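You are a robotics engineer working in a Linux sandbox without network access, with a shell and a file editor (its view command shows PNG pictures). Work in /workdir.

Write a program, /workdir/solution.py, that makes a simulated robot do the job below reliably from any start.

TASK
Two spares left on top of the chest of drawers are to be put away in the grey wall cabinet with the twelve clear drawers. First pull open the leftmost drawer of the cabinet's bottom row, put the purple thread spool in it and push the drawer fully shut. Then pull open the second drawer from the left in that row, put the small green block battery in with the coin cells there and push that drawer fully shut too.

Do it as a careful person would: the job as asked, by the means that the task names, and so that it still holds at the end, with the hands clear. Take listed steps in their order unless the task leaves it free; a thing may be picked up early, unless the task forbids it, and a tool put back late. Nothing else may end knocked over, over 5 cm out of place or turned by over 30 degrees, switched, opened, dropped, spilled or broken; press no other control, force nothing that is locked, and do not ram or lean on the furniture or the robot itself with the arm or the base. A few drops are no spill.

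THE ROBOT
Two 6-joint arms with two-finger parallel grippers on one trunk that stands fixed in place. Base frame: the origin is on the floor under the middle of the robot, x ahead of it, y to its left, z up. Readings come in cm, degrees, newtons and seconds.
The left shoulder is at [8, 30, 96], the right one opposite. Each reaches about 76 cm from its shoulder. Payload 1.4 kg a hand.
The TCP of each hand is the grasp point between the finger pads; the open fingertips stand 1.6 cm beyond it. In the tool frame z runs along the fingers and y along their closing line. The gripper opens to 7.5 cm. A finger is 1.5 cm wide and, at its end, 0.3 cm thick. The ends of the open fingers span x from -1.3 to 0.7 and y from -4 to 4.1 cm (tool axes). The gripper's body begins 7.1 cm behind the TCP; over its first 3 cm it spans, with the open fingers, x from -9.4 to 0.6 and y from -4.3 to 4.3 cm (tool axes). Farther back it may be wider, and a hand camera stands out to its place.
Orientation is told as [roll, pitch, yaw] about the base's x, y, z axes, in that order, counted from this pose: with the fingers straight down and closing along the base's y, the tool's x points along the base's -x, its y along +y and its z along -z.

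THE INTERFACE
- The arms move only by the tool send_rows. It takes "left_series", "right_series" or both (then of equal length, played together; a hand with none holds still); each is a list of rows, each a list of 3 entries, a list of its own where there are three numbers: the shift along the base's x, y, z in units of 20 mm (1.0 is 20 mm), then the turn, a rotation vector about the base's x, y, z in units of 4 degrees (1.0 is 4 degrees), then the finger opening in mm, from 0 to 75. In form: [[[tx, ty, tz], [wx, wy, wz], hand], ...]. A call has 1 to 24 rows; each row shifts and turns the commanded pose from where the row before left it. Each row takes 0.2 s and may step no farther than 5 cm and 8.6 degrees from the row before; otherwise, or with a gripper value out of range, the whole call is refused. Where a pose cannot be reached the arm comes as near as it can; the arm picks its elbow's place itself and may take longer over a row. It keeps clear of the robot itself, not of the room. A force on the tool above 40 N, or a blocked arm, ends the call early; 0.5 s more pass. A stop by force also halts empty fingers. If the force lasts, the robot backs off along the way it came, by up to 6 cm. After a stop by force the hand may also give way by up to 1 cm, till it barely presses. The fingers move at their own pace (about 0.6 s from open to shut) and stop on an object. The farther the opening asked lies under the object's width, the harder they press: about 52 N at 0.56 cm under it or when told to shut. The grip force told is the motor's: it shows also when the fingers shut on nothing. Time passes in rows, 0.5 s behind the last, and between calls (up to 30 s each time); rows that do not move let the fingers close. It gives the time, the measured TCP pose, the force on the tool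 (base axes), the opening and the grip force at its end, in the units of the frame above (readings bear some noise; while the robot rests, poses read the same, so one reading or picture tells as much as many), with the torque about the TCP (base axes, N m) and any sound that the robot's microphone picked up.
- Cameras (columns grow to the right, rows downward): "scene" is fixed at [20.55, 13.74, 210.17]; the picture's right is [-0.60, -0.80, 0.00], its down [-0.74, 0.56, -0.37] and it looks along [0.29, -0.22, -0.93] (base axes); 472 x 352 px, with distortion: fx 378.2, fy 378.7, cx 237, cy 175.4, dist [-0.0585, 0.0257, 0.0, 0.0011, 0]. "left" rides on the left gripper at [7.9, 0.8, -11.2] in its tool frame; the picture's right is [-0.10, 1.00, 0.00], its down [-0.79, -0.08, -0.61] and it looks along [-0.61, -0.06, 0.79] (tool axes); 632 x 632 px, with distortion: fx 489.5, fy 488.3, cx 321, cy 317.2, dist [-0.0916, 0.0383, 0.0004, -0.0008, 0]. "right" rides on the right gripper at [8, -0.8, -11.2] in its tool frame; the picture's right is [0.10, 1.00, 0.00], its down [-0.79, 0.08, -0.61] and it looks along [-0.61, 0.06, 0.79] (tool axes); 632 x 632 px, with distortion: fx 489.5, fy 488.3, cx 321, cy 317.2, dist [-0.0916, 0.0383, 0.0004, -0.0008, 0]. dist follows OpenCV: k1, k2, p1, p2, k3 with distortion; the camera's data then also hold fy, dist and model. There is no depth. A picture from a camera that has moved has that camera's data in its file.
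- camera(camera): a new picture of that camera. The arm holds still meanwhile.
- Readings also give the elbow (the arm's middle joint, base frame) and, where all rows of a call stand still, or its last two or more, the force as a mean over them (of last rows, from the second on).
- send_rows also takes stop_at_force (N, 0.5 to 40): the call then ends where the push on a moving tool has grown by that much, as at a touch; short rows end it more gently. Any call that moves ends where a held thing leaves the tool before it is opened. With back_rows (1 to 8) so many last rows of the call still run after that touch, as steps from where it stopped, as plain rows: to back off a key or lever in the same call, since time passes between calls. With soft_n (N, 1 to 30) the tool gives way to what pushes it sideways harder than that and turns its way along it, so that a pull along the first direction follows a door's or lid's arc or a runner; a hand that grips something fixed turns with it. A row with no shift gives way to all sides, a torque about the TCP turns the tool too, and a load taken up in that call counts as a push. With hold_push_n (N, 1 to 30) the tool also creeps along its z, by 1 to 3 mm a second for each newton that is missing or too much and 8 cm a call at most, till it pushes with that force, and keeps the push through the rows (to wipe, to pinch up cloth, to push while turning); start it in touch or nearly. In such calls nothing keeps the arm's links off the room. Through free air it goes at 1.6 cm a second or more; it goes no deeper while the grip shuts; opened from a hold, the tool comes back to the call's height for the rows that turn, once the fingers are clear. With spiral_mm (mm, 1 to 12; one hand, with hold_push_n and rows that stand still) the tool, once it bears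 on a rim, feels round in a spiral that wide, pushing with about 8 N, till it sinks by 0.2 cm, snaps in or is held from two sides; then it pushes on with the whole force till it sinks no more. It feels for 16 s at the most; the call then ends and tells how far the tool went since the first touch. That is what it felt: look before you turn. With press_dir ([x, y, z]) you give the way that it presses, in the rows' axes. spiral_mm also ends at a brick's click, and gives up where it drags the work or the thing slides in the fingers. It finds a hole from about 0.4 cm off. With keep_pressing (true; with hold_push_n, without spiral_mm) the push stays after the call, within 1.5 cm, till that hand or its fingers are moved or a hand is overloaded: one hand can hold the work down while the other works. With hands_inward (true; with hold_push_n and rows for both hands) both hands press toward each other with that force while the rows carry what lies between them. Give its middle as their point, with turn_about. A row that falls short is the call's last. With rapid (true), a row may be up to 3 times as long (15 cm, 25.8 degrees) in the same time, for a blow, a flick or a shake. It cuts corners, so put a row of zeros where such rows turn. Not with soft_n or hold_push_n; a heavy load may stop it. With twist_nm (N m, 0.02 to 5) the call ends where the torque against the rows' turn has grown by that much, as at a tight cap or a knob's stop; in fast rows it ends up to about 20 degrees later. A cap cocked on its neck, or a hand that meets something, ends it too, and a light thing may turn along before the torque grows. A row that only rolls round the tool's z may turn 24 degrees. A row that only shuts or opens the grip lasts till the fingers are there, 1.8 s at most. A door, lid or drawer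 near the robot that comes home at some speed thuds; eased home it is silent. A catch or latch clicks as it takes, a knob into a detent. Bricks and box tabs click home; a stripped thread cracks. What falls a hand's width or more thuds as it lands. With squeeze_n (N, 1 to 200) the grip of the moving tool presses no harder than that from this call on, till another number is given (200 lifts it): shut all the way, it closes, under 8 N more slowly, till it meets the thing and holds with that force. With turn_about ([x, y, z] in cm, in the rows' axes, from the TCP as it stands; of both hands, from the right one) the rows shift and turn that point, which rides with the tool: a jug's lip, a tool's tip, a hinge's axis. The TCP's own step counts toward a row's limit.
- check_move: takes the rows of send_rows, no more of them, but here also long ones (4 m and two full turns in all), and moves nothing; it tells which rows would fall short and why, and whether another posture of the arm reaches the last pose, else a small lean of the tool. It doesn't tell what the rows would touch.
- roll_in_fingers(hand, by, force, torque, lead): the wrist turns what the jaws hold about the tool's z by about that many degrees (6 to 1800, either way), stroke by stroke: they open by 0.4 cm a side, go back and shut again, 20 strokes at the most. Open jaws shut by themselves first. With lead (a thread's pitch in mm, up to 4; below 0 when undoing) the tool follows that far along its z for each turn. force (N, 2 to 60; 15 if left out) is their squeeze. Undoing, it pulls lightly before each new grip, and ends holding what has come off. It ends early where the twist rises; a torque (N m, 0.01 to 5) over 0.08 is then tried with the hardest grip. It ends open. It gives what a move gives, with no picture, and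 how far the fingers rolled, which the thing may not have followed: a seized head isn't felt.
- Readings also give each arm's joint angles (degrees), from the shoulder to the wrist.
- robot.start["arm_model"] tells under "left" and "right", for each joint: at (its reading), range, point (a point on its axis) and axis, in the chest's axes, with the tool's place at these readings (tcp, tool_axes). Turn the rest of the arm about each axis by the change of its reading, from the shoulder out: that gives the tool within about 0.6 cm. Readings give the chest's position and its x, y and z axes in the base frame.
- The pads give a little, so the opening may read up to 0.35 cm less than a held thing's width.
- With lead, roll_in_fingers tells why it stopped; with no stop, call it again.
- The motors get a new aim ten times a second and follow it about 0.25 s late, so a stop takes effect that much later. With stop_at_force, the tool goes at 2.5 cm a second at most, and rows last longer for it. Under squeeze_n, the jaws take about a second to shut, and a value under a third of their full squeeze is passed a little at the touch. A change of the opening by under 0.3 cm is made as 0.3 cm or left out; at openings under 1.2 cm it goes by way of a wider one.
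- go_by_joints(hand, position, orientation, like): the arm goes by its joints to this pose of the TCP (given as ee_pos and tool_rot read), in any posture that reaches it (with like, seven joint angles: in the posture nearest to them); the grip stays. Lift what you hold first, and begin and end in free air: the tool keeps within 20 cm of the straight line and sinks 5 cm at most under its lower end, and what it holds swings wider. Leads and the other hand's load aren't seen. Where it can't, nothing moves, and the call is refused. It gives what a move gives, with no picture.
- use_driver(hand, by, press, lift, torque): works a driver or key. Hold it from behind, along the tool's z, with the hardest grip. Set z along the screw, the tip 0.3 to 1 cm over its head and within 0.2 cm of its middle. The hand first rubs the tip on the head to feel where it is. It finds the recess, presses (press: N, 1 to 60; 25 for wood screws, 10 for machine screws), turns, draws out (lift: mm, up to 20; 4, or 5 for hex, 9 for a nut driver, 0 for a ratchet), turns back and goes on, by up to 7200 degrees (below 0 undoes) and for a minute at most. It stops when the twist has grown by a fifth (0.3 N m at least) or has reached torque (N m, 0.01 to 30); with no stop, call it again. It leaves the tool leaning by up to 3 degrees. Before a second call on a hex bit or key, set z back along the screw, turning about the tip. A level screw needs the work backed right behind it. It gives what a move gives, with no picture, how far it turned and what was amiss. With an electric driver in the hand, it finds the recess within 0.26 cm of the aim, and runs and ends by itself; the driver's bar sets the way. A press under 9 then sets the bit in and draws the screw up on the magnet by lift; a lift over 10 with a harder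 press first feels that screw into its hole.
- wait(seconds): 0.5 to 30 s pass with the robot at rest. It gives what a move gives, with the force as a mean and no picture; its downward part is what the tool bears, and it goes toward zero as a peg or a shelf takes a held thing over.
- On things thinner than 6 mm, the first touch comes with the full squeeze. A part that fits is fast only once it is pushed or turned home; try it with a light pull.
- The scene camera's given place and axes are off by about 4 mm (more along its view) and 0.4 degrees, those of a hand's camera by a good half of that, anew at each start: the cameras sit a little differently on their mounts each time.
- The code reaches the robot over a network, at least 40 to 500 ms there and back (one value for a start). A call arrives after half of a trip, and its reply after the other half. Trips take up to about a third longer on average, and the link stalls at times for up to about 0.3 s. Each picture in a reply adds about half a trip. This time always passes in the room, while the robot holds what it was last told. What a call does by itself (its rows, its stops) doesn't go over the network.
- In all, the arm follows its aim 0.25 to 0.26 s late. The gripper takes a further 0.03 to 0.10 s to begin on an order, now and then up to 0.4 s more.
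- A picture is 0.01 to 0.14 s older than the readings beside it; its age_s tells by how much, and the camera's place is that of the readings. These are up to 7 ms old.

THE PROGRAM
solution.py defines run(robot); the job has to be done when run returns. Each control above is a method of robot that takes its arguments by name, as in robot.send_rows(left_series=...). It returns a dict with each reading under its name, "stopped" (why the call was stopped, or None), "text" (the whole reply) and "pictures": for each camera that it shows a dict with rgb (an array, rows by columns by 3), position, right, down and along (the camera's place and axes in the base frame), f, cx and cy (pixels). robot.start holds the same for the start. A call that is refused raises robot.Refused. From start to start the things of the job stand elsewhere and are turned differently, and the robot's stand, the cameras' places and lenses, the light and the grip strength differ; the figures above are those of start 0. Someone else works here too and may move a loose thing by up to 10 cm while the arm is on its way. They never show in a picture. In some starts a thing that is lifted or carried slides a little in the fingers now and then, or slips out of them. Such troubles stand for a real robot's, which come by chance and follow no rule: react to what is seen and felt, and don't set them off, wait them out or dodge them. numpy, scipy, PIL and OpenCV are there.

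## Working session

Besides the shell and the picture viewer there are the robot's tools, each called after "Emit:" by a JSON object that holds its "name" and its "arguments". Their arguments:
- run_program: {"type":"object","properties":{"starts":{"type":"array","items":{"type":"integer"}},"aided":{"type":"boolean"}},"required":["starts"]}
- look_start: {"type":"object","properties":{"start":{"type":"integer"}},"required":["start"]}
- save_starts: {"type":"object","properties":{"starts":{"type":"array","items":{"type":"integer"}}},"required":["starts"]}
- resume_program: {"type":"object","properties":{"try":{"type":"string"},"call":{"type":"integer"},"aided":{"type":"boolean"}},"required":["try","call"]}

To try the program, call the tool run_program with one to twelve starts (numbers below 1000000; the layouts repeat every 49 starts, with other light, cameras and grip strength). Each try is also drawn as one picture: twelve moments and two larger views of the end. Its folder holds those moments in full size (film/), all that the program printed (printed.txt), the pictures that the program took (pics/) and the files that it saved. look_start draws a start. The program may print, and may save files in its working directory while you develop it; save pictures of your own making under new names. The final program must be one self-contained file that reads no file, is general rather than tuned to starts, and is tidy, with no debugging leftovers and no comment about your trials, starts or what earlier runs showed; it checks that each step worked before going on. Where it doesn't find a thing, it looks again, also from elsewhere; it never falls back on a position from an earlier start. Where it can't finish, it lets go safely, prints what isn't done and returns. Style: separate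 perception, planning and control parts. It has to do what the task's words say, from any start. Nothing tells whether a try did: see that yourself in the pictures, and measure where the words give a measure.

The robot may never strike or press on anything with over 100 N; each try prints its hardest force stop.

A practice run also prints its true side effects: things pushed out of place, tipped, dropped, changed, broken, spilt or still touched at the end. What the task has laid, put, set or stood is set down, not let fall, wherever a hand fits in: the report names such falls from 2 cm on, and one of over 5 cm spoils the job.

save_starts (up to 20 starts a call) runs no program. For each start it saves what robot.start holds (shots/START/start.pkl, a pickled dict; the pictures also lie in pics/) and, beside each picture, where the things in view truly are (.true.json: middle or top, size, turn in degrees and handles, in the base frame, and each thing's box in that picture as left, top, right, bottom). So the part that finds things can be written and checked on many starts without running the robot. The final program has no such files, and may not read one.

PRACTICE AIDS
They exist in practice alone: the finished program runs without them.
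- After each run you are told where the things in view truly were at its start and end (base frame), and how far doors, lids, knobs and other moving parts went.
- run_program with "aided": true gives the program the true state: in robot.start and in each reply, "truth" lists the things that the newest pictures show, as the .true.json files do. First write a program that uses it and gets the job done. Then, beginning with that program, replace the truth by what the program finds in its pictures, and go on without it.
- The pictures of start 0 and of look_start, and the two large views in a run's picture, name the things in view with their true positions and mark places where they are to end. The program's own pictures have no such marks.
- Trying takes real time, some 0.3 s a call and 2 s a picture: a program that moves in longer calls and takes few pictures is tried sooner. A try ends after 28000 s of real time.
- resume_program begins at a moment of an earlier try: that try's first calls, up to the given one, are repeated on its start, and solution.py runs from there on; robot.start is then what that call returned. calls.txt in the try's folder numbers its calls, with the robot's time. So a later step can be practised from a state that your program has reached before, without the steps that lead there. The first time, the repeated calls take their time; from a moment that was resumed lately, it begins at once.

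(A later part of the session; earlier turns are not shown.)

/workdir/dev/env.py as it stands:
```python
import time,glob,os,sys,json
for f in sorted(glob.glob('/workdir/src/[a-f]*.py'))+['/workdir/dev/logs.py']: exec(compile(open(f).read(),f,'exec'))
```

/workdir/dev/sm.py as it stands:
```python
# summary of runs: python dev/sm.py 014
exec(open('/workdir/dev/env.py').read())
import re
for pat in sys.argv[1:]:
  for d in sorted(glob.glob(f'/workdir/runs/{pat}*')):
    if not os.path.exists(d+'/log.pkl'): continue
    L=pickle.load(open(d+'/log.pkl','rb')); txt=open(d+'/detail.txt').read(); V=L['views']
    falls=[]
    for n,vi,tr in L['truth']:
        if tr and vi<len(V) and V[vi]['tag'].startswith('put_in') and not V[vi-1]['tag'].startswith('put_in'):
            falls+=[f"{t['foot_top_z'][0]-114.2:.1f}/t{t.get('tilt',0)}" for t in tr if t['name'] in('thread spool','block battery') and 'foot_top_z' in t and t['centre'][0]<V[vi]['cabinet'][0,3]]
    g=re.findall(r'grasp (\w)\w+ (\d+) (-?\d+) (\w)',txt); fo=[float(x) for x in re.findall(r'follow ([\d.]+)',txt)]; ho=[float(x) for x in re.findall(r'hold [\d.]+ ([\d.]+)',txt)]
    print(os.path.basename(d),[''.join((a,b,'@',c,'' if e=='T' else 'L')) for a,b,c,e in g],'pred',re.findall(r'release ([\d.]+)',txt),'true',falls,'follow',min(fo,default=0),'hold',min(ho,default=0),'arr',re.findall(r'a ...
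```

```bash
cd /workdir && ls && wc -l src/* && cat build.sh && python dev/sm.py 021
```

```text
__pycache__
build.sh
dev
old
pics
runs
shots
solution.py
src
start0
  184 src/a_geometry.py
  276 src/b_cabinet.py
  256 src/c_items.py
  363 src/d_planning.py
  217 src/e_control.py
  418 src/f_task.py
 1714 total
#!/bin/sh
# build.sh [dev]
cd /workdir; cat src/a_geometry.py src/b_cabinet.py src/c_items.py src/d_planning.py src/e_control.py src/f_task.py > solution.py
[ "$1" = dev ] && cat dev/tail.py >> solution.py
python -c "import solution"
021_start490 ['l25@-18', 'r36@65'] pred ['4.11', '2.08'] true ['3.8/t5', '-28.2/t0', '2.4/t17'] follow 0.72 hold 0.87 arr ['452', '341'] shut ['0.27 T', '-0.01 T'] F 15
021_start492 ['r25@40', 'r25@2'] pred ['4.15', '1.58'] true ['4.1/t8', '-28.2/t0', '2.1/t5'] follow 0.81 hold 0.85 arr ['423', '239'] shut ['-0.11 T', '0.11 T'] F 14
021_start494 ['r25@56', 'r25@7'] pred ['3.85', '0.57'] true ['3.6/t2', '-28.2/t0', '0.7/t5'] follow 0.79 hold 0.83 arr ['421', '434'] shut ['0.0 T', '0.05 T'] F 12
021_start497 ['l25@-21', 'r25@-1'] pred ['4.37', '2.07'] true ['4.4/t7', '-28.2/t0', '2.0/t4'] follow 0.8 hold 0.85 arr ['493', '322'] shut ['0.25 T', '-0.03 T'] F 19
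021_start498 ['l25@-4', 'l25@-43'] pred ['3.7', '3.99'] true ['3.9/t3', '-28.2/t0', '3.5/t17'] follow 0.77 hold 0.79 arr ['551', '372'] shut ['0.04 T', '0.08 T'] F 16
021_start501 ['l25@-25', 'l25@-73'] pred ['3.65', '3.57'] true ['3.7/t2', '-28.2/t0', '3.2/t13'] follow 0.59 hold 0.79 arr ['339', '554'] shut ['0.12 T', '0.23 T'] F 14
```

```bash
cd /workdir && cat src/f_task.py
```

```text
# ======================================================================================
# Control: looking for things
# ======================================================================================

class Scout:
    """Takes the hands' cameras to where they see things, and notes these in the layout."""

    LOOKOUTS = (([28, 24, 118], 15, -22), ([31, 14, 117], 14, -8), ([26, 30, 114], 10, -35))

    def __init__(self, body):
        self.body, self.layout = body, body.layout
        self.rounds = Counter()

    def lookout(self, arm, place, dip, heading):
        side = arm.kin.side
        persist(lambda: self.body.travel(arm, pose(np.multiply(place, [1, side, 1]), aim(dip, heading * side))))
        return arm.look()

    def find_bearings(self, arm):
        """Raises an arm, finds how its camera sits from its fingers, and finds the cabinet with it."""
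        calibration = self.body.calibration
        first = arm.look(self.body.robot.start["pictures"][arm.name])
        persist(lambda: self.body.rise(arm))
        for lookout in self.LOOKOUTS:
            view = self.lookout(arm, *lookout)
            error = mount_error([first, view])
            if error is not None:
                arm.mount_error = error @ arm.mount_error
                first, view = arm.placed(first), arm.placed(view)
            fit = find_cabinet(view)
            if fit:
                if not calibration.known:
                    calibration.begin(view.pose[:3, 3] - fit.camera[:3, 3])
                calibration.update(arm.name, arm.kin, view, fit)
                return persist(self.body.park)
        raise Failure("the cabinet was not found")

    def calibrate(self, arm):
        side = arm.kin.side
        for place, dip, heading in (([-25, -6 + 13 * side, 1], 20, -22), ([-21, -6 + 7 * side, 7], 24, -26)):
            tool = pose(apply(self.layout.cabinet, place), aim(dip, heading * side))
            persist(lambda: self.body.travel(arm, tool))
            self.body.sight_cabinet(arm, 2.0)

    def views_of_top(self, arm):
        for aside, heading in ((10, -20), (20, -8)):
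            tool = pose([25, self.layout.on_top(-16, -6 + aside * arm.kin.side)[1], 110], aim(62, heading * arm.kin.side))
            persist(lambda: self.body.travel(arm, tool))
            yield arm.look()

    def survey(self, shapes):
        """Finds the cabinet, the spares and the things that stand near them."""
        for arm in self.body.arms:
            self.find_bearings(arm)
        views = []
        for arm in self.body.arms:
            self.calibrate(arm)
            views += [(arm, view) for view in self.views_of_top(arm)]
        views = [arm.placed(view) for arm, view in views]
        for kind in (BatteryBox, SprayBottle):
            foot = find_bystander(views, kind, self.layout.on_top(-16, -8))
            if foot is not None:
                self.layout.bystanders[kind] = foot
        for shape in shapes:
            self.spot(shape, views)

    def spot(self, shape, views):
        """Notes the spare's pose if one of these pictures shows it on the top."""
        T = find_spare(views, shape, self.layout.may_show_spare)
        if T is not None:
            self.layout.spares[shape] = T
        return T is not None

    def overlook(self, shape, place, arms):
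        """Looks closely at a place, with the first of the arms that has room there."""
        for arm in arms:
            arm.opening = 7.5
            for tool in overlooks(arm.kin, place, self.rounds[shape]):
                if self.body.room(arm).clearance_at([tool]) > 2.5:
                    self.body.travel(arm, tool)
                    view = arm.look()
                    self.rounds[shape] += 1
                    for other in set(self.layout.spares) - {shape}:
                        self.spot(other, [view])
                    return self.spot(shape, [view])
        return False

    def locate(self, shape, arms):
        """Looks for a spare where it was last, then over all of the top, then closely part by part.
        A find counts once a look at its place confirms it."""
        def confirmed():
            return shape in self.layout.spares and self.overlook(shape, self.layout.spares[shape][:3, 3], arms)

        views = (view for arm in arms for view in self.views_of_top(arm))
        places = [self.layout.on_top(x, y) for y in (16, 2, -12, -26) for x in (-24, -10)]
        return (confirmed()
                or any(self.spot(shape, [view]) and confirmed() for view in views)
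                or any(self.overlook(shape, place, self.body.nearest_first(place)) and confirmed()
                       for place in places))


# ======================================================================================
# Control: a drawer
# ======================================================================================

class Drawer:
    def __init__(self, body, column):
        self.body, self.layout, self.column = body, body.layout, column
        self.arms = body.nearest_first(self.frame[:3, 3])

    @property
    def frame(self):
        return self.layout.drawer(self.column)

    def at_tab(self, x, aside=0.0):
        """The tool with its fingers above and below the tab, x cm farther in than the tab's edge."""
        side = self.arm.kin.side
        return self.frame @ pose(TAB + [x, aside * side, 0], aim(0, -10 * side, 90 * side))

    def at_face(self, x, dip=3.0):
        """The tool with its fingers' ends over the tab, x cm farther in than the drawer's face."""
        axes = aim(dip, self.arm.kin.bearing(self.frame[:3, 3]) / 2.5)
        return self.frame @ pose([x, 0, 7.0] - axes @ FINGER_END, axes)

    def open(self):
        """Pulls the drawer out to its stop. After a failed pull it is pushed shut for a new start."""
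        def attempt():
            if self.layout.travel[self.column] > 0:
                self.shut()
            try:
                self.take_tab()
                self.pull()
            finally:
                self.arm.grip(3.0, 3)
                self.arm.line(self.arm.tool @ pose([0, 0, -5.5]))
        persist(attempt)

    def take_tab(self):
        arm = self.arm
        arm.opening = 3.0
        self.body.travel(arm, self.at_tab(-8, 1))
        sighted = self.body.sight_cabinet(arm) or self.body.sight_cabinet(arm, 2.5)
        arm.line(self.at_tab(-4, 0.5))
        if not (self.body.sight_cabinet(arm) or sighted):
            raise Trouble("the cabinet's front could not be made out")
        arm.line(self.at_tab(-1.2), step=0.8)
        arm.settle(self.at_tab(-1.2), 0.15)
        arm.grip(0.0)
        if not self.holds_tab():
            raise Trouble("the drawer's tab was missed")

    def holds_tab(self):
        return 0.1 < self.arm.gap < 0.6

    def pull(self):
        arm, start, outward = self.arm, self.arm.tool, -self.frame[:3, 0]
        pulled = lambda: (arm.tool - start)[:3, 3] @ outward
        self.layout.travel[self.column] = TRAVEL
        arm.line(shifted(start, (TRAVEL - 1.5) * outward), step=0.8)
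        for beyond in (0.5, 1.0, 1.6, 2.2):
            arm.swing([arm.angles_for(shifted(start, (TRAVEL + beyond) * outward))], 0.4)
            if pulled() > TRAVEL - 0.1:
                break
        if not self.holds_tab() or pulled() < TRAVEL - 0.5:
            raise Trouble("the drawer did not come out")
        arm.swing([arm.angles_for(shifted(start, pulled() * outward))], 0.5)

    def front(self):
        """The colours that show through the open drawer's front."""
        self.arm.opening = 0.0
        self.body.travel(self.arm, self.at_face(-6.0, 15.0))
        self.body.sight_cabinet(self.arm)
        return front_colours(self.arm.look(), self.frame)

    def shut(self):
        if self.layout.travel[self.column] > 0:
            persist(self.push)

    def push(self):
        """Pushes the drawer home with the closed fingers, until its catch takes."""
        arm = self.arm
        arm.opening = 0.0
        self.body.travel(arm, self.at_face(-5.0))
        self.body.sight_cabinet(arm)
        arm.line(self.at_face(-2.2))
        arm.settle(self.at_face(-2.2), 0.2, 2)
        arm.clicked = False
        try:
            arm.line(self.at_face(TRAVEL - 2.0), step=0.8)
            if not any(self.press_home(beyond) for beyond in (0.8, 1.5, 2.2, 2.9, 3.6)):
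                raise Trouble("the drawer did not go home")
            self.layout.travel[self.column] = 0.0
        finally:
            arm.line(arm.tool @ pose([0, 0, -7.0]))

    def press_home(self, beyond):
        """Aims the fingers `beyond` the shut drawer's face, and tells whether the drawer is home:
        flush with the cabinet, and either heard to click or firmly pressed."""
        arm = self.arm
        arm.swing([arm.angles_for(self.at_face(TRAVEL + beyond))], 0.3)
        self.body.sight_cabinet(arm)
        lacking = (self.at_face(TRAVEL) - arm.tool)[:3, 3] @ self.frame[:3, 0]
        print("  shut", round(lacking, 2), arm.clicked, arm.force)
        return lacking < 0.7 if arm.clicked else lacking < 0.4 and beyond > 3


# ======================================================================================
# Control: a spare, from the top into its open drawer
# ======================================================================================

class Carrier:
    MOST_STEPS = 16

    def __init__(self, body, scout, drawer, errand):
        self.body, self.layout, self.scout, self.drawer = body, body.layout, scout, drawer
        self.errand, self.shape = errand, errand.shape
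        self.arm = self.grasp = self.held = None
        self.carried, self.misses, self.detours = False, [], 0

    def stow(self):
        """Gets the spare into the drawer, starting over where it was moved, missed or lost."""
        empty, reason = persist(self.drawer.front), "no grasp would do"
        for _ in range(self.MOST_STEPS):
            try:
                if self.holding():
                    self.put_in()
                elif self.carried and has_arrived(empty, self.drawer.front()):
                    return
                elif self.scout.locate(self.shape, self.drawer.arms):
                    self.fetch()
                else:
                    raise Failure(f"the {self.shape.name} is seen neither on the top nor in the drawer")
            except Trouble as trouble:
                reason = trouble
                print("  trouble:", trouble)
        raise Failure(reason)

    def holding(self):
        """Whether the spare is in the hand. One that was lost is first looked for under the hand."""
        if self.held is not None:
            self.arm.grip(0.0, 3)
            if self.arm.gap < 0.3:
                self.layout.spares[self.shape] = resting(self.shape, self.arm.tool @ self.held)
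                self.held = None
        return self.held is not None

    def fetch(self):
        """Takes the spare with the arm that does it best. If that grasp won't do for the drawer,
        the spare is moved to a better place on the top."""
        T, self.carried = self.layout.spares[self.shape], False
        failed = [grasp for grasp, place in self.misses if apart(place, T)[0] < 2.5]
        picks = {arm: Pick(self.body.room(arm, self.shape), self.errand, T, self.drawer.frame, failed,
                           detour_cost=8 + 4 * self.detours) for arm in self.drawer.arms}
        arm = min(picks, key=lambda arm: picks[arm].cost)
        grasp = picks[arm].grasp
        if grasp is None:
            raise Trouble(f"no hand can get at the {self.shape.name}")
        print("grasp", arm.name, grasp.dip, round(wrap(grasp.heading)), stands(T), *[f'{p.cost:.1f}{"" if p.direct else "*"}' for p in picks.values()])
        self.arm, self.grasp = arm, grasp
        arm.opening = grasp.width + grasp.PLAY
        self.misses.append((grasp, T))
        self.body.travel(arm, grasp.tool(T, grasp.STAND_OFF))
        try:
            found = self.close_in(T)
            arm.grip(0.0, 5)
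            if abs(arm.gap + 0.1 - grasp.width) > 0.5:
                raise Trouble(f"the {self.shape.name} was missed")
        except Trouble:
            arm.grip(grasp.width + grasp.PLAY)
            arm.line(grasp.tool(T, grasp.STAND_OFF))
            raise
        self.misses.pop()
        self.held = inverse(arm.tool) @ found
        self.held[1, 3], self.carried = 0.0, True
        inward = away_from_edges(self.layout, self.body.room(arm, self.shape, self.held), grasp.lifted(found))
        arm.line(grasp.lifted(found), inward, step=0.8)
        self.check_hold()
        if not picks[arm].direct:
            self.set_down()

    def close_in(self, T):
        """Leads the open fingers round the spare by sight. Gives the spare's pose as last seen."""
        arm, grasp = self.arm, self.grasp
        T = self.follow(T, 1.0)
        arm.line(grasp.tool(T, 3.0), step=1.0)
        T = self.follow(T, 0.6)
        arm.line(grasp.tool(T), step=0.8)
        for tolerance in (0.3, 0.35, 0.45, 0.7):
            arm.settle(grasp.tool(T), 0.12, 3)
            T = self.follow(T, 0.45)
            error = grasp.tool(T)[:3, 3] - arm.tool[:3, 3]
            print("  error", error)
            if np.linalg.norm(error * [1, 1, 2]) < tolerance:
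                return T
        raise Trouble(f"the fingers did not get round the {self.shape.name}")

    def follow(self, T, slack):
        """The spare's pose in a new picture, if it is still about where the grasp expects it."""
        view = self.arm.look()
        fit = max((SpareFit(view, self.shape, T, [1.5, 1.5, 4, far, far, far / 4], 1.3 * far)
                   for far in (slack, 2 * slack)), key=lambda fit: fit.score)
        print("  follow", round(fit.score, 2), fit.pose[:3, 3])
        width = 2 * half_extent(self.shape, fit.pose[:3, :3], self.grasp.axes[:, 1])
        if fit.score < 0.48 or abs(width - self.grasp.width) > 0.6:
            raise Trouble(f"the {self.shape.name} is not where it was seen")
        self.layout.spares[self.shape] = fit.pose
        return fit.pose

    def check_hold(self):
        """Makes sure that the spare is still held, and sees where it sits between the fingers."""
        if self.arm.gap < 0.3:
            raise Trouble(f"the {self.shape.name} slipped out")
        tool = self.arm.tool
        fit = SpareFit(self.arm.look(), self.shape, tool @ self.held, [0.5, 0.5, 4, 0.3, 0.3, 0.6], 0.8)
        print("  hold", self.arm.gap, round(fit.score, 2), (inverse(tool) @ fit.pose)[:3, 3], change_between(self.held, inverse(tool) @ fit.pose))
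        if fit.score > 0.6:
            self.held = inverse(tool) @ fit.pose

    def carry(self, tool):
        self.body.travel(self.arm, tool, 2.0, self.shape, self.held)

    def set_down(self):
        """Stands or lays the spare on a free spot of the top."""
        arm = self.arm
        room, next_room = (self.body.room(each, self.shape) for each in (arm, self.drawer.arm))
        place = resting_place(self.layout, room, next_room, self.grasp, self.layout.spares[self.shape])
        if place is None:
            raise Trouble(f"there is no room to set the {self.shape.name} down")
        T, grasp = place
        self.detours += 1
        self.carry(grasp.lifted(T))
        self.check_hold()
        tool = pose(T[:3, 3] - grasp.axes @ self.held[:3, 3], grasp.axes)
        arm.line(shifted(tool, UP), tool, step=0.6)
        arm.settle(tool, 0.12, 3)
        arm.grip(grasp.width + grasp.PLAY)
        self.held, self.carried, self.layout.spares[self.shape] = None, False, T
        arm.line(grasp.tool(T, grasp.STAND_OFF), step=1.0)

    def free_hand(self):
        if self.holding():
            self.set_down()

    def release(self):
        release = Release(self.arm.kin, self.drawer.frame, self.errand, self.held, self.arm.gap)
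        if release.cost == np.inf:
            self.set_down()
            raise Trouble(f"the {self.shape.name} could not be lowered far enough")
        return release

    def put_in(self):
        """Lowers the spare into the drawer and lets it go there."""
        arm = self.arm
        self.carry(self.release().way_in()[0])
        if not (self.body.sight_cabinet(arm) or self.body.sight_cabinet(arm, 2.5)):
            raise Trouble("the cabinet's front could not be made out")
        self.check_hold()
        arm.line(*self.release().way_in()[:2], step=1.0)
        self.body.sight_cabinet(arm, 0.5)
        self.check_hold()
        release = self.release()
        print("  release", round(release.fall, 2), release.dip, round(release.heading))
        way = release.way_in()
        arm.settle(way[1], 0.2, 2)
        try:
            arm.line(*way[2:], step=0.6)
            arm.settle(way[-1], 0.15, 2)
            print("  lack", change_between(arm.tool, way[-1]), arm.force)
            arm.look()
            arm.grip(arm.gap + release.OPENING)
            self.held = None
            del self.layout.spares[self.shape]
            arm.look()
        finally:
            arm.line(*(release.way_out() if self.held is None or arm.gap < 0.3 else way[-2::-1]), step=1.2)


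# ======================================================================================
# The job
# ======================================================================================

Errand = namedtuple("Errand", "shape drawer column behind tilt_cost")
ERRANDS = (Errand(Spool(), "leftmost bottom drawer", column=0, behind=2.2, tilt_cost=0.1),
           Errand(Battery(), "second bottom drawer", column=1, behind=6.4, tilt_cost=0.02))


def carried_out(what, *steps):
    """Runs steps in turn and tells whether all of them worked. If not, prints what is not done."""
    try:
        for step in steps:
            step()
    except Failure as failure:
        print(f"Not done: {what}, because {failure}.")
        return False
    return True


def put_away(body, scout, errand):
    """Does an errand as far as it goes. Tells whether the hands are empty and the drawer is shut."""
    drawer = Drawer(body, errand.column)
    carrier = Carrier(body, scout, drawer, errand)
    carried_out(f"putting the {errand.shape.name} into the {errand.drawer}", drawer.open, carrier.stow)
    return carried_out(f"shutting the {errand.drawer}", lambda: persist(carrier.free_hand), drawer.shut)


def run(robot):
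    body = Body(robot)
    scout = Scout(body)
    ready = carried_out("looking round", lambda: scout.survey([errand.shape for errand in ERRANDS]))
    for errand in ERRANDS:
        if ready:
            ready = put_away(body, scout, errand)
        else:
            print(f"Not done: putting the {errand.shape.name} into the {errand.drawer}.")
    carried_out("taking the hands clear", lambda: persist(body.park))
```

```bash
cd /workdir && cat src/a_geometry.py src/b_cabinet.py
```

```text
from collections import Counter, namedtuple

import cv2
import numpy as np
from scipy import ndimage
from scipy.spatial.transform import Rotation


# ======================================================================================
# Geometry: poses (4 x 4, cm), cameras and the arms' kinematics
# ======================================================================================

FINGERS_DOWN = np.diag([-1.0, 1.0, -1.0])
UP = np.array([0.0, 0.0, 1.0])


def pose(position=(0, 0, 0), rotation=None):
    T = np.eye(4)
    T[:3, 3] = position
    if rotation is not None:
        T[:3, :3] = rotation
    return T


def inverse(T):
    return pose(-T[:3, :3].T @ T[:3, 3], T[:3, :3].T)


def apply(T, points):
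    return np.asarray(points, float) @ T[:3, :3].T + T[:3, 3]


def shifted(T, shift):
    return pose(T[:3, 3] + shift, T[:3, :3])


def turn(vector):
    """The rotation matrix of a rotation vector in degrees."""
    return cv2.Rodrigues(np.radians(np.asarray(vector, float)))[0]


def turn_of(R):
    return Rotation.from_matrix(R).as_rotvec(degrees=True)


def unit(v):
    return np.asarray(v, float) / np.linalg.norm(v)


def wrap(angle, period=360.0):
    return (angle + period / 2) % period - period / 2


def aim(dip, heading=0.0, roll=0.0):
    """Tool axes with the fingers `dip` degrees under the level, rolled about themselves."""
    return turn([0, 0, heading]) @ turn([0, dip - 90, 0]) @ FINGERS_DOWN @ turn([0, 0, roll])


def between(A, B, share):
    R = turn(share * turn_of(B[:3, :3] @ A[:3, :3].T)) @ A[:3, :3]
    return pose(A[:3, 3] + share * (B[:3, 3] - A[:3, 3]), R)


def apart(A, B):
    """The distance (cm) and the angle (degrees) between two poses."""
    return (np.linalg.norm(B[:3, 3] - A[:3, 3]),
            np.linalg.norm(turn_of(B[:3, :3] @ A[:3, :3].T)))


def line_of_poses(A, B, step, step_turn):
    distance, angle = apart(A, B)
    n = int(max(1, np.ceil(distance / step), np.ceil(angle / step_turn)))
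    return [between(A, B, (i + 1) / n) for i in range(n)]


class View:
    """A picture with its lens and the pose of its camera."""

    def __init__(self, picture):
        self.rgb = np.ascontiguousarray(picture["rgb"], np.uint8)
        self.focal = np.array([picture["f"], picture.get("fy", picture["f"])], float)
        self.centre = np.array([picture["cx"], picture["cy"]], float)
        self.dist = np.array(picture.get("dist", np.zeros(5)), float)
        axes = np.column_stack([picture["right"], picture["down"], picture["along"]])
        self.told = pose(picture["position"], Rotation.from_matrix(axes).as_matrix())
        self.pose = self.told
        self.free = np.ones(self.rgb.shape[:2], bool)
        self.soft = cv2.GaussianBlur(self.rgb.astype(np.float32), (0, 0), 0.7)
        self.log_grey = np.log(self.soft.mean(axis=2) + 6.0)

    def project(self, points, camera=None):
        """Pixels of points; those behind or far beside the lens land outside the picture."""
        local = apply(inverse(self.pose if camera is None else camera), points)
        depth = np.maximum(local[..., 2], 1e-3)
        x, y = np.clip(local[..., 0] / depth, -2, 2), np.clip(local[..., 1] / depth, -2, 2)
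        k1, k2, p1, p2, k3 = self.dist
        r2 = np.minimum(x * x + y * y, 1.5)
        radial = 1 + r2 * (k1 + r2 * (k2 + r2 * k3))
        u = x * radial + 2 * p1 * x * y + p2 * (r2 + 2 * x * x)
        v = y * radial + p1 * (r2 + 2 * y * y) + 2 * p2 * x * y
        return np.stack([u, v], -1) * self.focal + self.centre

    def rays(self, pixels):
        pixels = np.asarray(pixels, float)
        plain = ((pixels - self.centre) / self.focal).reshape(-1, 1, 2)
        xy = cv2.undistortPoints(plain, np.eye(3), self.dist)[:, 0]
        rays = np.column_stack([xy, np.ones(len(xy))]) @ self.pose[:3, :3].T
        rays /= np.linalg.norm(rays, axis=1, keepdims=True)
        return rays.reshape(pixels.shape[:-1] + (3,))

    def on_level(self, pixels, height):
        rays = self.rays(pixels)
        return self.pose[:3, 3] + rays * ((height - self.pose[2, 3]) / rays[..., 2:])

    def sample(self, image, pixels):
        return ndimage.map_coordinates(image, [pixels[..., 1], pixels[..., 0]], order=1,
                                       mode="nearest")

    def shows(self, pixels):
        """Which pixels lie in the picture and are not behind the gripper."""
        rows, columns = self.free.shape
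        u, v = np.rint(pixels[..., 0]).astype(int), np.rint(pixels[..., 1]).astype(int)
        inside = (u >= 1) & (u < columns - 1) & (v >= 1) & (v < rows - 1)
        return inside & self.free[np.clip(v, 0, rows - 1), np.clip(u, 0, columns - 1)]


class Kinematics:
    """One arm: a turntable, three pitch joints, a wrist yaw and a roll."""

    MOVING = [0, 1, 3, 4, 5, 6]

    def __init__(self, model, chest):
        pick = lambda key: np.array(model[key], float)[self.MOVING]
        self.at, self.range = pick("at"), pick("range")
        self.points = apply(chest, pick("point"))
        self.axes = np.array([unit(a) for a in pick("axis")]) @ chest[:3, :3].T
        tool_axes = Rotation.from_matrix(np.array(model["tool_axes"]).T).as_matrix()
        self.tool = chest @ pose(model["tcp"], tool_axes)
        self.side = -np.sign(self.axes[0, 2])
        tool, points, _ = self.forward([0, 0, 90, 0, 90, 0])
        self.foot = points[0, :2]
        self.shoulder = np.array([points[1, 0] - points[0, 0], points[1, 2]])
        upper, fore = points[2] - points[1], points[3] - points[2]
        self.upper, self.fore = np.linalg.norm(upper), np.linalg.norm(fore)
        self.crook = np.degrees(np.arctan2(fore[2], fore[0]))
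        self.neck = points[4, 0] - points[3, 0]
        self.wrist = apply(inverse(tool), [points[4, 0], points[3, 1], points[3, 2]])

    def forward(self, angles):
        """The tool's pose, with a point on each joint's axis and these axes."""
        T, points, axes = np.eye(4), [], []
        for point, axis, angle in zip(self.points, self.axes, np.asarray(angles) - self.at):
            points.append(apply(T, point))
            axes.append(T[:3, :3] @ axis)
            R = turn(axis * angle)
            T = T @ pose(point - R @ point, R)
        return T @ self.tool, np.array(points), np.array(axes)

    def bearing(self, point):
        return np.degrees(np.arctan2(point[1] - self.foot[1], point[0] - self.foot[0]))

    def solve(self, T, spare=0.5, margin=3.0):
        """Joint angles for a tool pose, or None if it lacks `spare` cm or `margin` degrees."""
        wrist = apply(T, self.wrist)
        out = np.append(unit(wrist[:2] - self.foot), 0.0)
        across = np.cross(UP, out)
        z = T[:3, 2]
        neck = unit([z @ out, z[2]])
        reach = np.array([(wrist[:2] - self.foot) @ out[:2], wrist[2]])
        reach = reach - self.neck * neck - self.shoulder
        span = np.linalg.norm(reach)
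        if not 8.0 < span < self.upper + self.fore - spare:
            return None
        lean = np.arccos((self.upper ** 2 + span ** 2 - self.fore ** 2) / (2 * self.upper * span))
        bend = np.arccos((span ** 2 - self.upper ** 2 - self.fore ** 2) / (2 * self.upper * self.fore))
        shoulder = np.degrees(np.arctan2(*reach) - lean)
        elbow = np.degrees(bend) + self.crook
        pitch = wrap(np.degrees(np.arctan2(*neck)) - shoulder - elbow)
        under = neck[1] * out - neck[0] * UP
        roll = np.degrees(np.arctan2(-T[:3, 1] @ under, T[:3, 0] @ under))
        angles = np.array([-self.side * np.degrees(np.arctan2(out[1], out[0])), shoulder, elbow, pitch,
                           90 + self.side * np.degrees(np.arcsin(z @ across)), -self.side * roll])
        inside = (angles > self.range[:, 0] + margin) & (angles < self.range[:, 1] - margin)
        return angles if inside.all() else None


# ======================================================================================
# Perception: fitting a model's edges to a picture
# ======================================================================================

def nudged(T, change):
    """A pose turned about its origin by change[:3] degrees and shifted by change[3:] cm."""
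    return pose(T[:3, 3] + change[3:], turn(change[:3]) @ T[:3, :3])


def change_between(A, B):
    return np.concatenate([turn_of(B[:3, :3] @ A[:3, :3].T), B[:3, 3] - A[:3, 3]])


def saturate(value, half):
    return value ** 2 / (value ** 2 + half ** 2)


def ramp(value, low, high):
    return np.clip((value - low) / (high - low), 0, 1)


def strongest_peaks(offsets, strengths, size, count=6):
    filled = np.nan_to_num(strengths)
    peaks = np.where(filled == ndimage.maximum_filter1d(filled, size, axis=1), filled, 0)
    order = np.argsort(-peaks, axis=1)[:, :count]
    return offsets[order], np.take_along_axis(peaks, order, 1)


def fit_to_peaks(places, worth, J, starts, away, slack, widths):
    """Finds pose changes under which each model point (a row of J) meets one of its peaks.

    The window in which peaks count narrows through `widths`. `away` is the present pose's
    distance from the expected one and `slack` what is allowed of it. For each of the `starts`
    this gives the change, the points' offsets under it and their support."""
    prior = np.diag(1 / np.asarray(slack, float) ** 2)
    support = lambda guess, width: worth * np.exp(-0.5 * ((places - guess[..., None]) / width) ** 2)
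    guess = starts
    for width in widths:
        votes = support(guess, width)
        chosen = places[np.arange(len(places)), votes.argmax(-1)]
        weights = votes.max(-1) / width ** 2
        normal = np.einsum("sn,ni,nj->sij", weights, J, J) + prior
        change = np.linalg.solve(normal, ((weights * chosen) @ J - prior @ away)[..., None])[..., 0]
        guess = change @ J.T
    return change, guess, support(guess, 1.7 * widths[-1]).max(-1)


class Edges:
    """Colour profiles across the outline of a model that has the pose T.

    offsets: how far out the samples lie (cm); step: the change of colour at each; inner and
    outer: the colours on its two sides; deep: the colour farther in; J: how the outline moves
    out with the pose."""

    def __init__(self, view, points, directions, T, reach):
        pixels = view.project(apply(T, points))
        along = view.project(apply(T, points + 0.05 * directions)) - pixels
        along /= np.linalg.norm(along, axis=1, keepdims=True) + 1e-9
        out = along[:, ::-1] * [1, -1]
        out *= np.where(np.sum(out * (pixels - pixels.mean(0)), axis=1, keepdims=True) < 0, -1, 1)
        self.scale = view.focal[0] / max(apply(inverse(view.pose), T[:3, 3])[2], 5.0)
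        n, depth = int(np.ceil(2 * reach * self.scale)) + 8, int(0.5 * self.scale) + 1
        steps = np.arange(-n - 2 * depth, n + 1) / 2
        line = pixels[:, None] + steps[None, :, None] * out[:, None]
        grid = line[:, :, None] + np.linspace(-0.12, 0.12, 4)[:, None] * self.scale * along[:, None, None]
        colour = np.stack([view.sample(view.soft[..., c], grid).mean(2) for c in range(3)], -1)
        self.deep = ndimage.uniform_filter1d(colour, depth, axis=1)[:, depth + 6:-depth - 10]
        colour, steps, line = colour[:, 2 * depth:], steps[2 * depth:], line[:, 2 * depth:]
        before, after = colour[:, 6:-10], colour[:, 10:-6]
        self.step = np.linalg.norm(before - after, axis=2) / (np.linalg.norm(before + after, axis=2) / 2 + 25)
        smooth = ndimage.uniform_filter1d(colour, 5, axis=1)
        self.inner, self.outer = smooth[:, 2:-14], smooth[:, 14:-2]
        self.offsets, self.shown = steps[8:-8] / self.scale, view.shows(line[:, 8:-8])
        self.in_view = view.shows(pixels) & view.shows(pixels - 4 * out)
        moves = [view.project(apply(nudged(T, 0.01 * e), points)) - pixels for e in np.eye(6)]
        self.J = np.sum(np.array(moves) * out, axis=2).T / (0.01 * self.scale)


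# ======================================================================================
# Perception: the robot's own fingers, which tell how a hand's camera sits on its mount
# Points are in the tool's frame, with y counted outward from the finger's inner face.
# ======================================================================================

FINGER_EDGES = np.array([[[0.8, 0.16, 1.3], [0.8, 0.64, -1.38], [0.8, 1.9, -4.4]],
                         [[0.2, -0.1, 1.55], [-1.29, -0.12, 0.04], [-4.08, 0.08, -3.0]]])
FINGER_HULL = np.array([[0.9, 0, 1.5], [0.9, 0.3, 1.5], [-0.4, 0, 1.6], [0.9, 0.9, -1.3], [-5.0, 0, -4.5],
                        [1.2, 0, -7.0], [1.2, 3.0, -6.0], [1.2, 3.0, -7.5], [-5.0, 0, -7.5]])
RAIL_HULL = np.array([[0.7, -9, -6.1], [0.7, 9, -6.1], [0.7, 9, -11], [0.7, -9, -11]])


def gripper_mask(view, tool, gap):
    """Which pixels of a hand's picture the gripper leaves free."""
    hidden = np.zeros(view.free.shape, np.uint8)
    finger = FINGER_HULL + [0, gap / 2, 0]
    for part in (finger, finger * [1, -1, 1], RAIL_HULL):
        pixels = view.project(apply(tool, part)).astype(np.float32)
        cv2.fillConvexPoly(hidden, np.rint(cv2.convexHull(pixels)).astype(np.int32), 1)
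    return cv2.dilate(hidden, np.ones((9, 9), np.uint8)) == 0


def finger_outline(gap):
    points, directions = [], []
    for side in ([1, 1, 1], [1, -1, 1]):
        for edge in (FINGER_EDGES + [0, gap / 2, 0]) * side:
            for a, b in zip(edge, edge[1:]):
                points += [a + share * (b - a) for share in np.linspace(0.12, 0.88, 8)]
                directions += [unit(b - a)] * 8
    return np.array(points), np.array(directions)


def mount_error(views):
    """Where the tool truly is in its supposed frame, from one hand's pictures; None if unclear."""
    T, slack = np.eye(4), [0.25] * 3 + [0.25] * 3
    for reach in (0.8, 0.3, 0.15):
        edges = [Edges(view, *finger_outline(view.gap), view.tool @ T, reach) for view in views]
        size = min(len(each.offsets) for each in edges)
        trim = lambda values: values[..., (values.shape[-1] - size) // 2:][..., :size]
        strength = np.mean([saturate(trim(each.step), 0.07) for each in edges], axis=0)
        places, worth = strongest_peaks(trim(edges[0].offsets), strength, 7)
        J = edges[0].J @ np.kron(np.eye(2), views[0].tool[:3, :3])
        starts = np.array([[0, y, z] for y in (-1, 0, 1) for z in (-1, 0, 1)]) * reach / 2.5 @ J[:, 3:].T
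        change, _, votes = fit_to_peaks(places, worth, J, starts, change_between(np.eye(4), T), slack,
                                        np.geomspace(reach / 4, 0.025, 8))
        best = votes.sum(1).argmax()
        T = nudged(T, change[best])
    return T if np.mean(votes[best] > 0.2) > 0.5 else None


# ======================================================================================
# Perception: the cabinet
# Its frame: the origin lies on the front, where the bottom left cell's lower left bars
# cross; x points into the cabinet, y to the left, z up.
# ======================================================================================

COLUMNS, ROWS = 4, 3
CELL_WIDTH, CELL_HEIGHT = 9.7, 9.73
BAR, OUTER_BAR = 0.45, 0.8


def bar_pieces():
    """Short pieces of the front's bars: middles, directions along and across, and widths."""
    pieces = []
    thick = (OUTER_BAR - BAR) / 2
    shares = (0.2, 0.5, 0.8)
    for j in range(COLUMNS + 1):
        edge = (j == 0) - (j == COLUMNS)
        for z in (CELL_HEIGHT * (k + s) for k in range(ROWS) for s in shares):
            pieces.append([0, edge * thick - CELL_WIDTH * j, z, 0, 0, 1, 0, 1, 0, OUTER_BAR if edge else BAR])
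    for k in range(ROWS + 1):
        edge = k == ROWS
        for y in (-CELL_WIDTH * (j + s) for j in range(COLUMNS) for s in shares):
            pieces.append([0, y, edge * thick + CELL_HEIGHT * k, 0, 1, 0, 0, 0, 1, OUTER_BAR if edge else BAR])
    pieces = np.array(pieces)
    return pieces[:, :3], pieces[:, 3:6], pieces[:, 6:9], pieces[:, 9]


BAR_MIDDLES, BAR_ALONG, BAR_ACROSS, BAR_WIDTHS = bar_pieces()
PROFILE_STEP = 0.04


def across_profiles(view, camera, middles, along, across, offsets, length):
    """Brightness across short straight pieces, as logarithms; NaN where it can't be seen."""
    spread = np.linspace(-length / 2, length / 2, 7)
    points = (middles[:, None, None] + offsets[None, :, None, None] * across[:, None, None]
              + spread[None, None, :, None] * along[:, None, None])
    pixels = view.project(points, camera)
    profiles = view.sample(view.log_grey, pixels).mean(axis=2)
    return np.where(view.shows(pixels).all(axis=2), profiles, np.nan)


def bar_strengths(view, camera, reach):
    """How much each piece's surroundings look like a bright bar, at offsets across it."""
    pad = int(0.7 / PROFILE_STEP)
    n = int(reach / PROFILE_STEP)
    offsets = np.arange(-n - pad, n + pad + 1) * PROFILE_STEP
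    profiles = across_profiles(view, camera, BAR_MIDDLES, BAR_ALONG, BAR_ACROSS, offsets, 2.2)
    light = np.exp(profiles)
    slope = np.zeros_like(light)
    slope[:, 2:-2] = (light[:, 4:] - light[:, :-4]) / (light[:, 4:] + light[:, :-4]) * 2
    index = np.arange(pad, pad + 2 * n + 1)
    half = np.rint(BAR_WIDTHS / 2 / PROFILE_STEP).astype(int)[:, None]
    rise = np.take_along_axis(slope, index - half, 1)
    fall = -np.take_along_axis(slope, index + half, 1)
    y, z = BAR_MIDDLES[:, 1], BAR_MIDDLES[:, 2]
    rise = np.where(((y < -COLUMNS * CELL_WIDTH) | (z == 0))[:, None], np.abs(rise), rise)
    fall = np.where(((y > 0) | (z > ROWS * CELL_HEIGHT))[:, None], np.abs(fall), fall)
    return offsets[index], np.sqrt(np.maximum(rise, 0) * np.maximum(fall, 0))


def bar_sensitivity(camera):
    """How far each piece seems to move across itself for each unit of `nudged`."""
    def seeming(change):
        moved = nudged(camera, change)
        rays = (BAR_MIDDLES - moved[:3, 3]) @ moved[:3, :3] @ camera[:3, :3].T
        hits = camera[:3, 3] - rays * (camera[0, 3] / rays[:, :1])
        return np.sum((hits - BAR_MIDDLES) * BAR_ACROSS, axis=1)
    return np.column_stack([seeming(0.01 * e) / 0.01 for e in np.eye(6)])


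def match_bars(view, camera, expected, slack, reach, seeds, window):
    """One linearised fit of the bars: the camera, its score, the pieces found and those in view."""
    offsets, strengths = bar_strengths(view, camera, reach)
    places, peaks = strongest_peaks(offsets, strengths, 9)
    away = change_between(expected, camera)
    starts = np.array([BAR_ACROSS @ [0, y, z] for y in seeds for z in seeds])
    change, guess, votes = fit_to_peaks(places, saturate(peaks, 0.12), bar_sensitivity(camera), starts,
                                        away, slack, np.geomspace(window, 0.07, 10))
    index = np.clip(np.rint((guess - offsets[0]) / PROFILE_STEP).astype(int), 0, len(offsets) - 1)
    in_view = np.isfinite(strengths[np.arange(len(places)), index])
    scores = (votes - 0.25 * in_view).sum(1) - 0.25 * np.sum(((change + away) / slack) ** 2, axis=1)
    best = scores.argmax()
    return nudged(camera, change[best]), scores[best], votes[best] > 0.3, in_view[best]


class CabinetFit:
    """Where a picture's camera stands in the cabinet's frame, found from the front's bars."""

    def __init__(self, view, expected, slack_turn, slack_shift, reach):
        slack = np.array([slack_turn] * 3 + [slack_shift] * 3)
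        seeds = np.linspace(-1, 1, 2 * int(reach / 1.5) + 1) * (reach - 1.0) * (reach >= 1.5)
        camera = match_bars(view, expected, expected, slack, reach + 1.0, seeds, 0.7)[0]
        for near, window in ((1.2, 0.3), (0.5, 0.12), (0.4, 0.1)):
            camera, score, agree, in_view = match_bars(view, camera, expected, slack, near, [0.0], window)
        self.camera, self.score = camera, score
        self.count, self.share = agree.sum(), agree.sum() / max(in_view.sum(), 1)
        J = bar_sensitivity(camera)[agree]
        self.spread = np.linalg.inv(J.T @ J / 0.06 ** 2 + np.diag(1 / slack ** 2))
        upright = agree & (BAR_ACROSS[:, 1] == 1)
        self.lines = (len(set(BAR_MIDDLES[upright, 1])), len(set(BAR_MIDDLES[agree & ~upright, 2])))

    def sound(self):
        return self.count >= 9 and self.share >= 0.5 and min(self.lines) >= 2


def find_cabinet(view):
    """Searches the wall ahead for the cabinet. Gives the best fit, or None if it isn't sound.
    The cells look alike, so the best fit also has to beat those that are a cell off."""
    best_of = lambda cameras: max((CabinetFit(view, camera, 3, 3, 4) for camera in cameras), key=lambda fit: fit.score)
    best = best_of(shifted(view.pose, [-x, -y, -z]) for x in (58, 66) for y in range(-8, 27, 6) for z in (107, 113, 119))
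    best = best_of(shifted(best.camera, [0, j * CELL_WIDTH, k * CELL_HEIGHT]) for j in (0, -1, 1) for k in (0, -1, 1))
    return best if best.sound() and best.count >= 40 else None


class Calibration:
    """The cabinet's pose and the offsets of the arms' joints, refined by each picture of it."""

    JOINTS = {"left": slice(4, 10), "right": slice(10, 16)}
    MODEL_ERROR = np.diag([0.35] * 3 + [0.15] * 3) ** 2

    def __init__(self):
        self.state = np.array([0.0] * 4 + [0, -0.4, 1.0, 0, 0, 0] * 2)
        self.spread = np.diag([3.0, 3, 3, 1] + [0.8, 0.8, 1.0, 1.5, 2, 3] * 2) ** 2
        self.known = False

    @property
    def cabinet(self):
        return pose(self.state[:3], turn([0, 0, self.state[3]]))

    def offsets(self, name):
        return self.state[self.JOINTS[name]]

    def begin(self, position):
        self.state[:3], self.known = position, True

    def update(self, name, kinematics, view, fit):
        tool, points, axes = kinematics.forward(view.angles + self.offsets(name))
        camera = tool @ view.mount
        effect = lambda axis, point: np.append(axis, np.radians(np.cross(axis, camera[:3, 3] - point)))
        H = np.zeros((6, 16))
        H[3:, :3], H[:, 3] = -np.eye(3), -effect(UP, self.state[:3])
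        H[:, self.JOINTS[name]] = np.column_stack(list(map(effect, axes, points)))
        gain = self.spread @ H.T @ np.linalg.inv(H @ self.spread @ H.T + fit.spread + self.MODEL_ERROR)
        self.state = self.state + gain @ change_between(camera, self.cabinet @ fit.camera)
        self.spread = (np.eye(16) - gain @ H) @ self.spread
```

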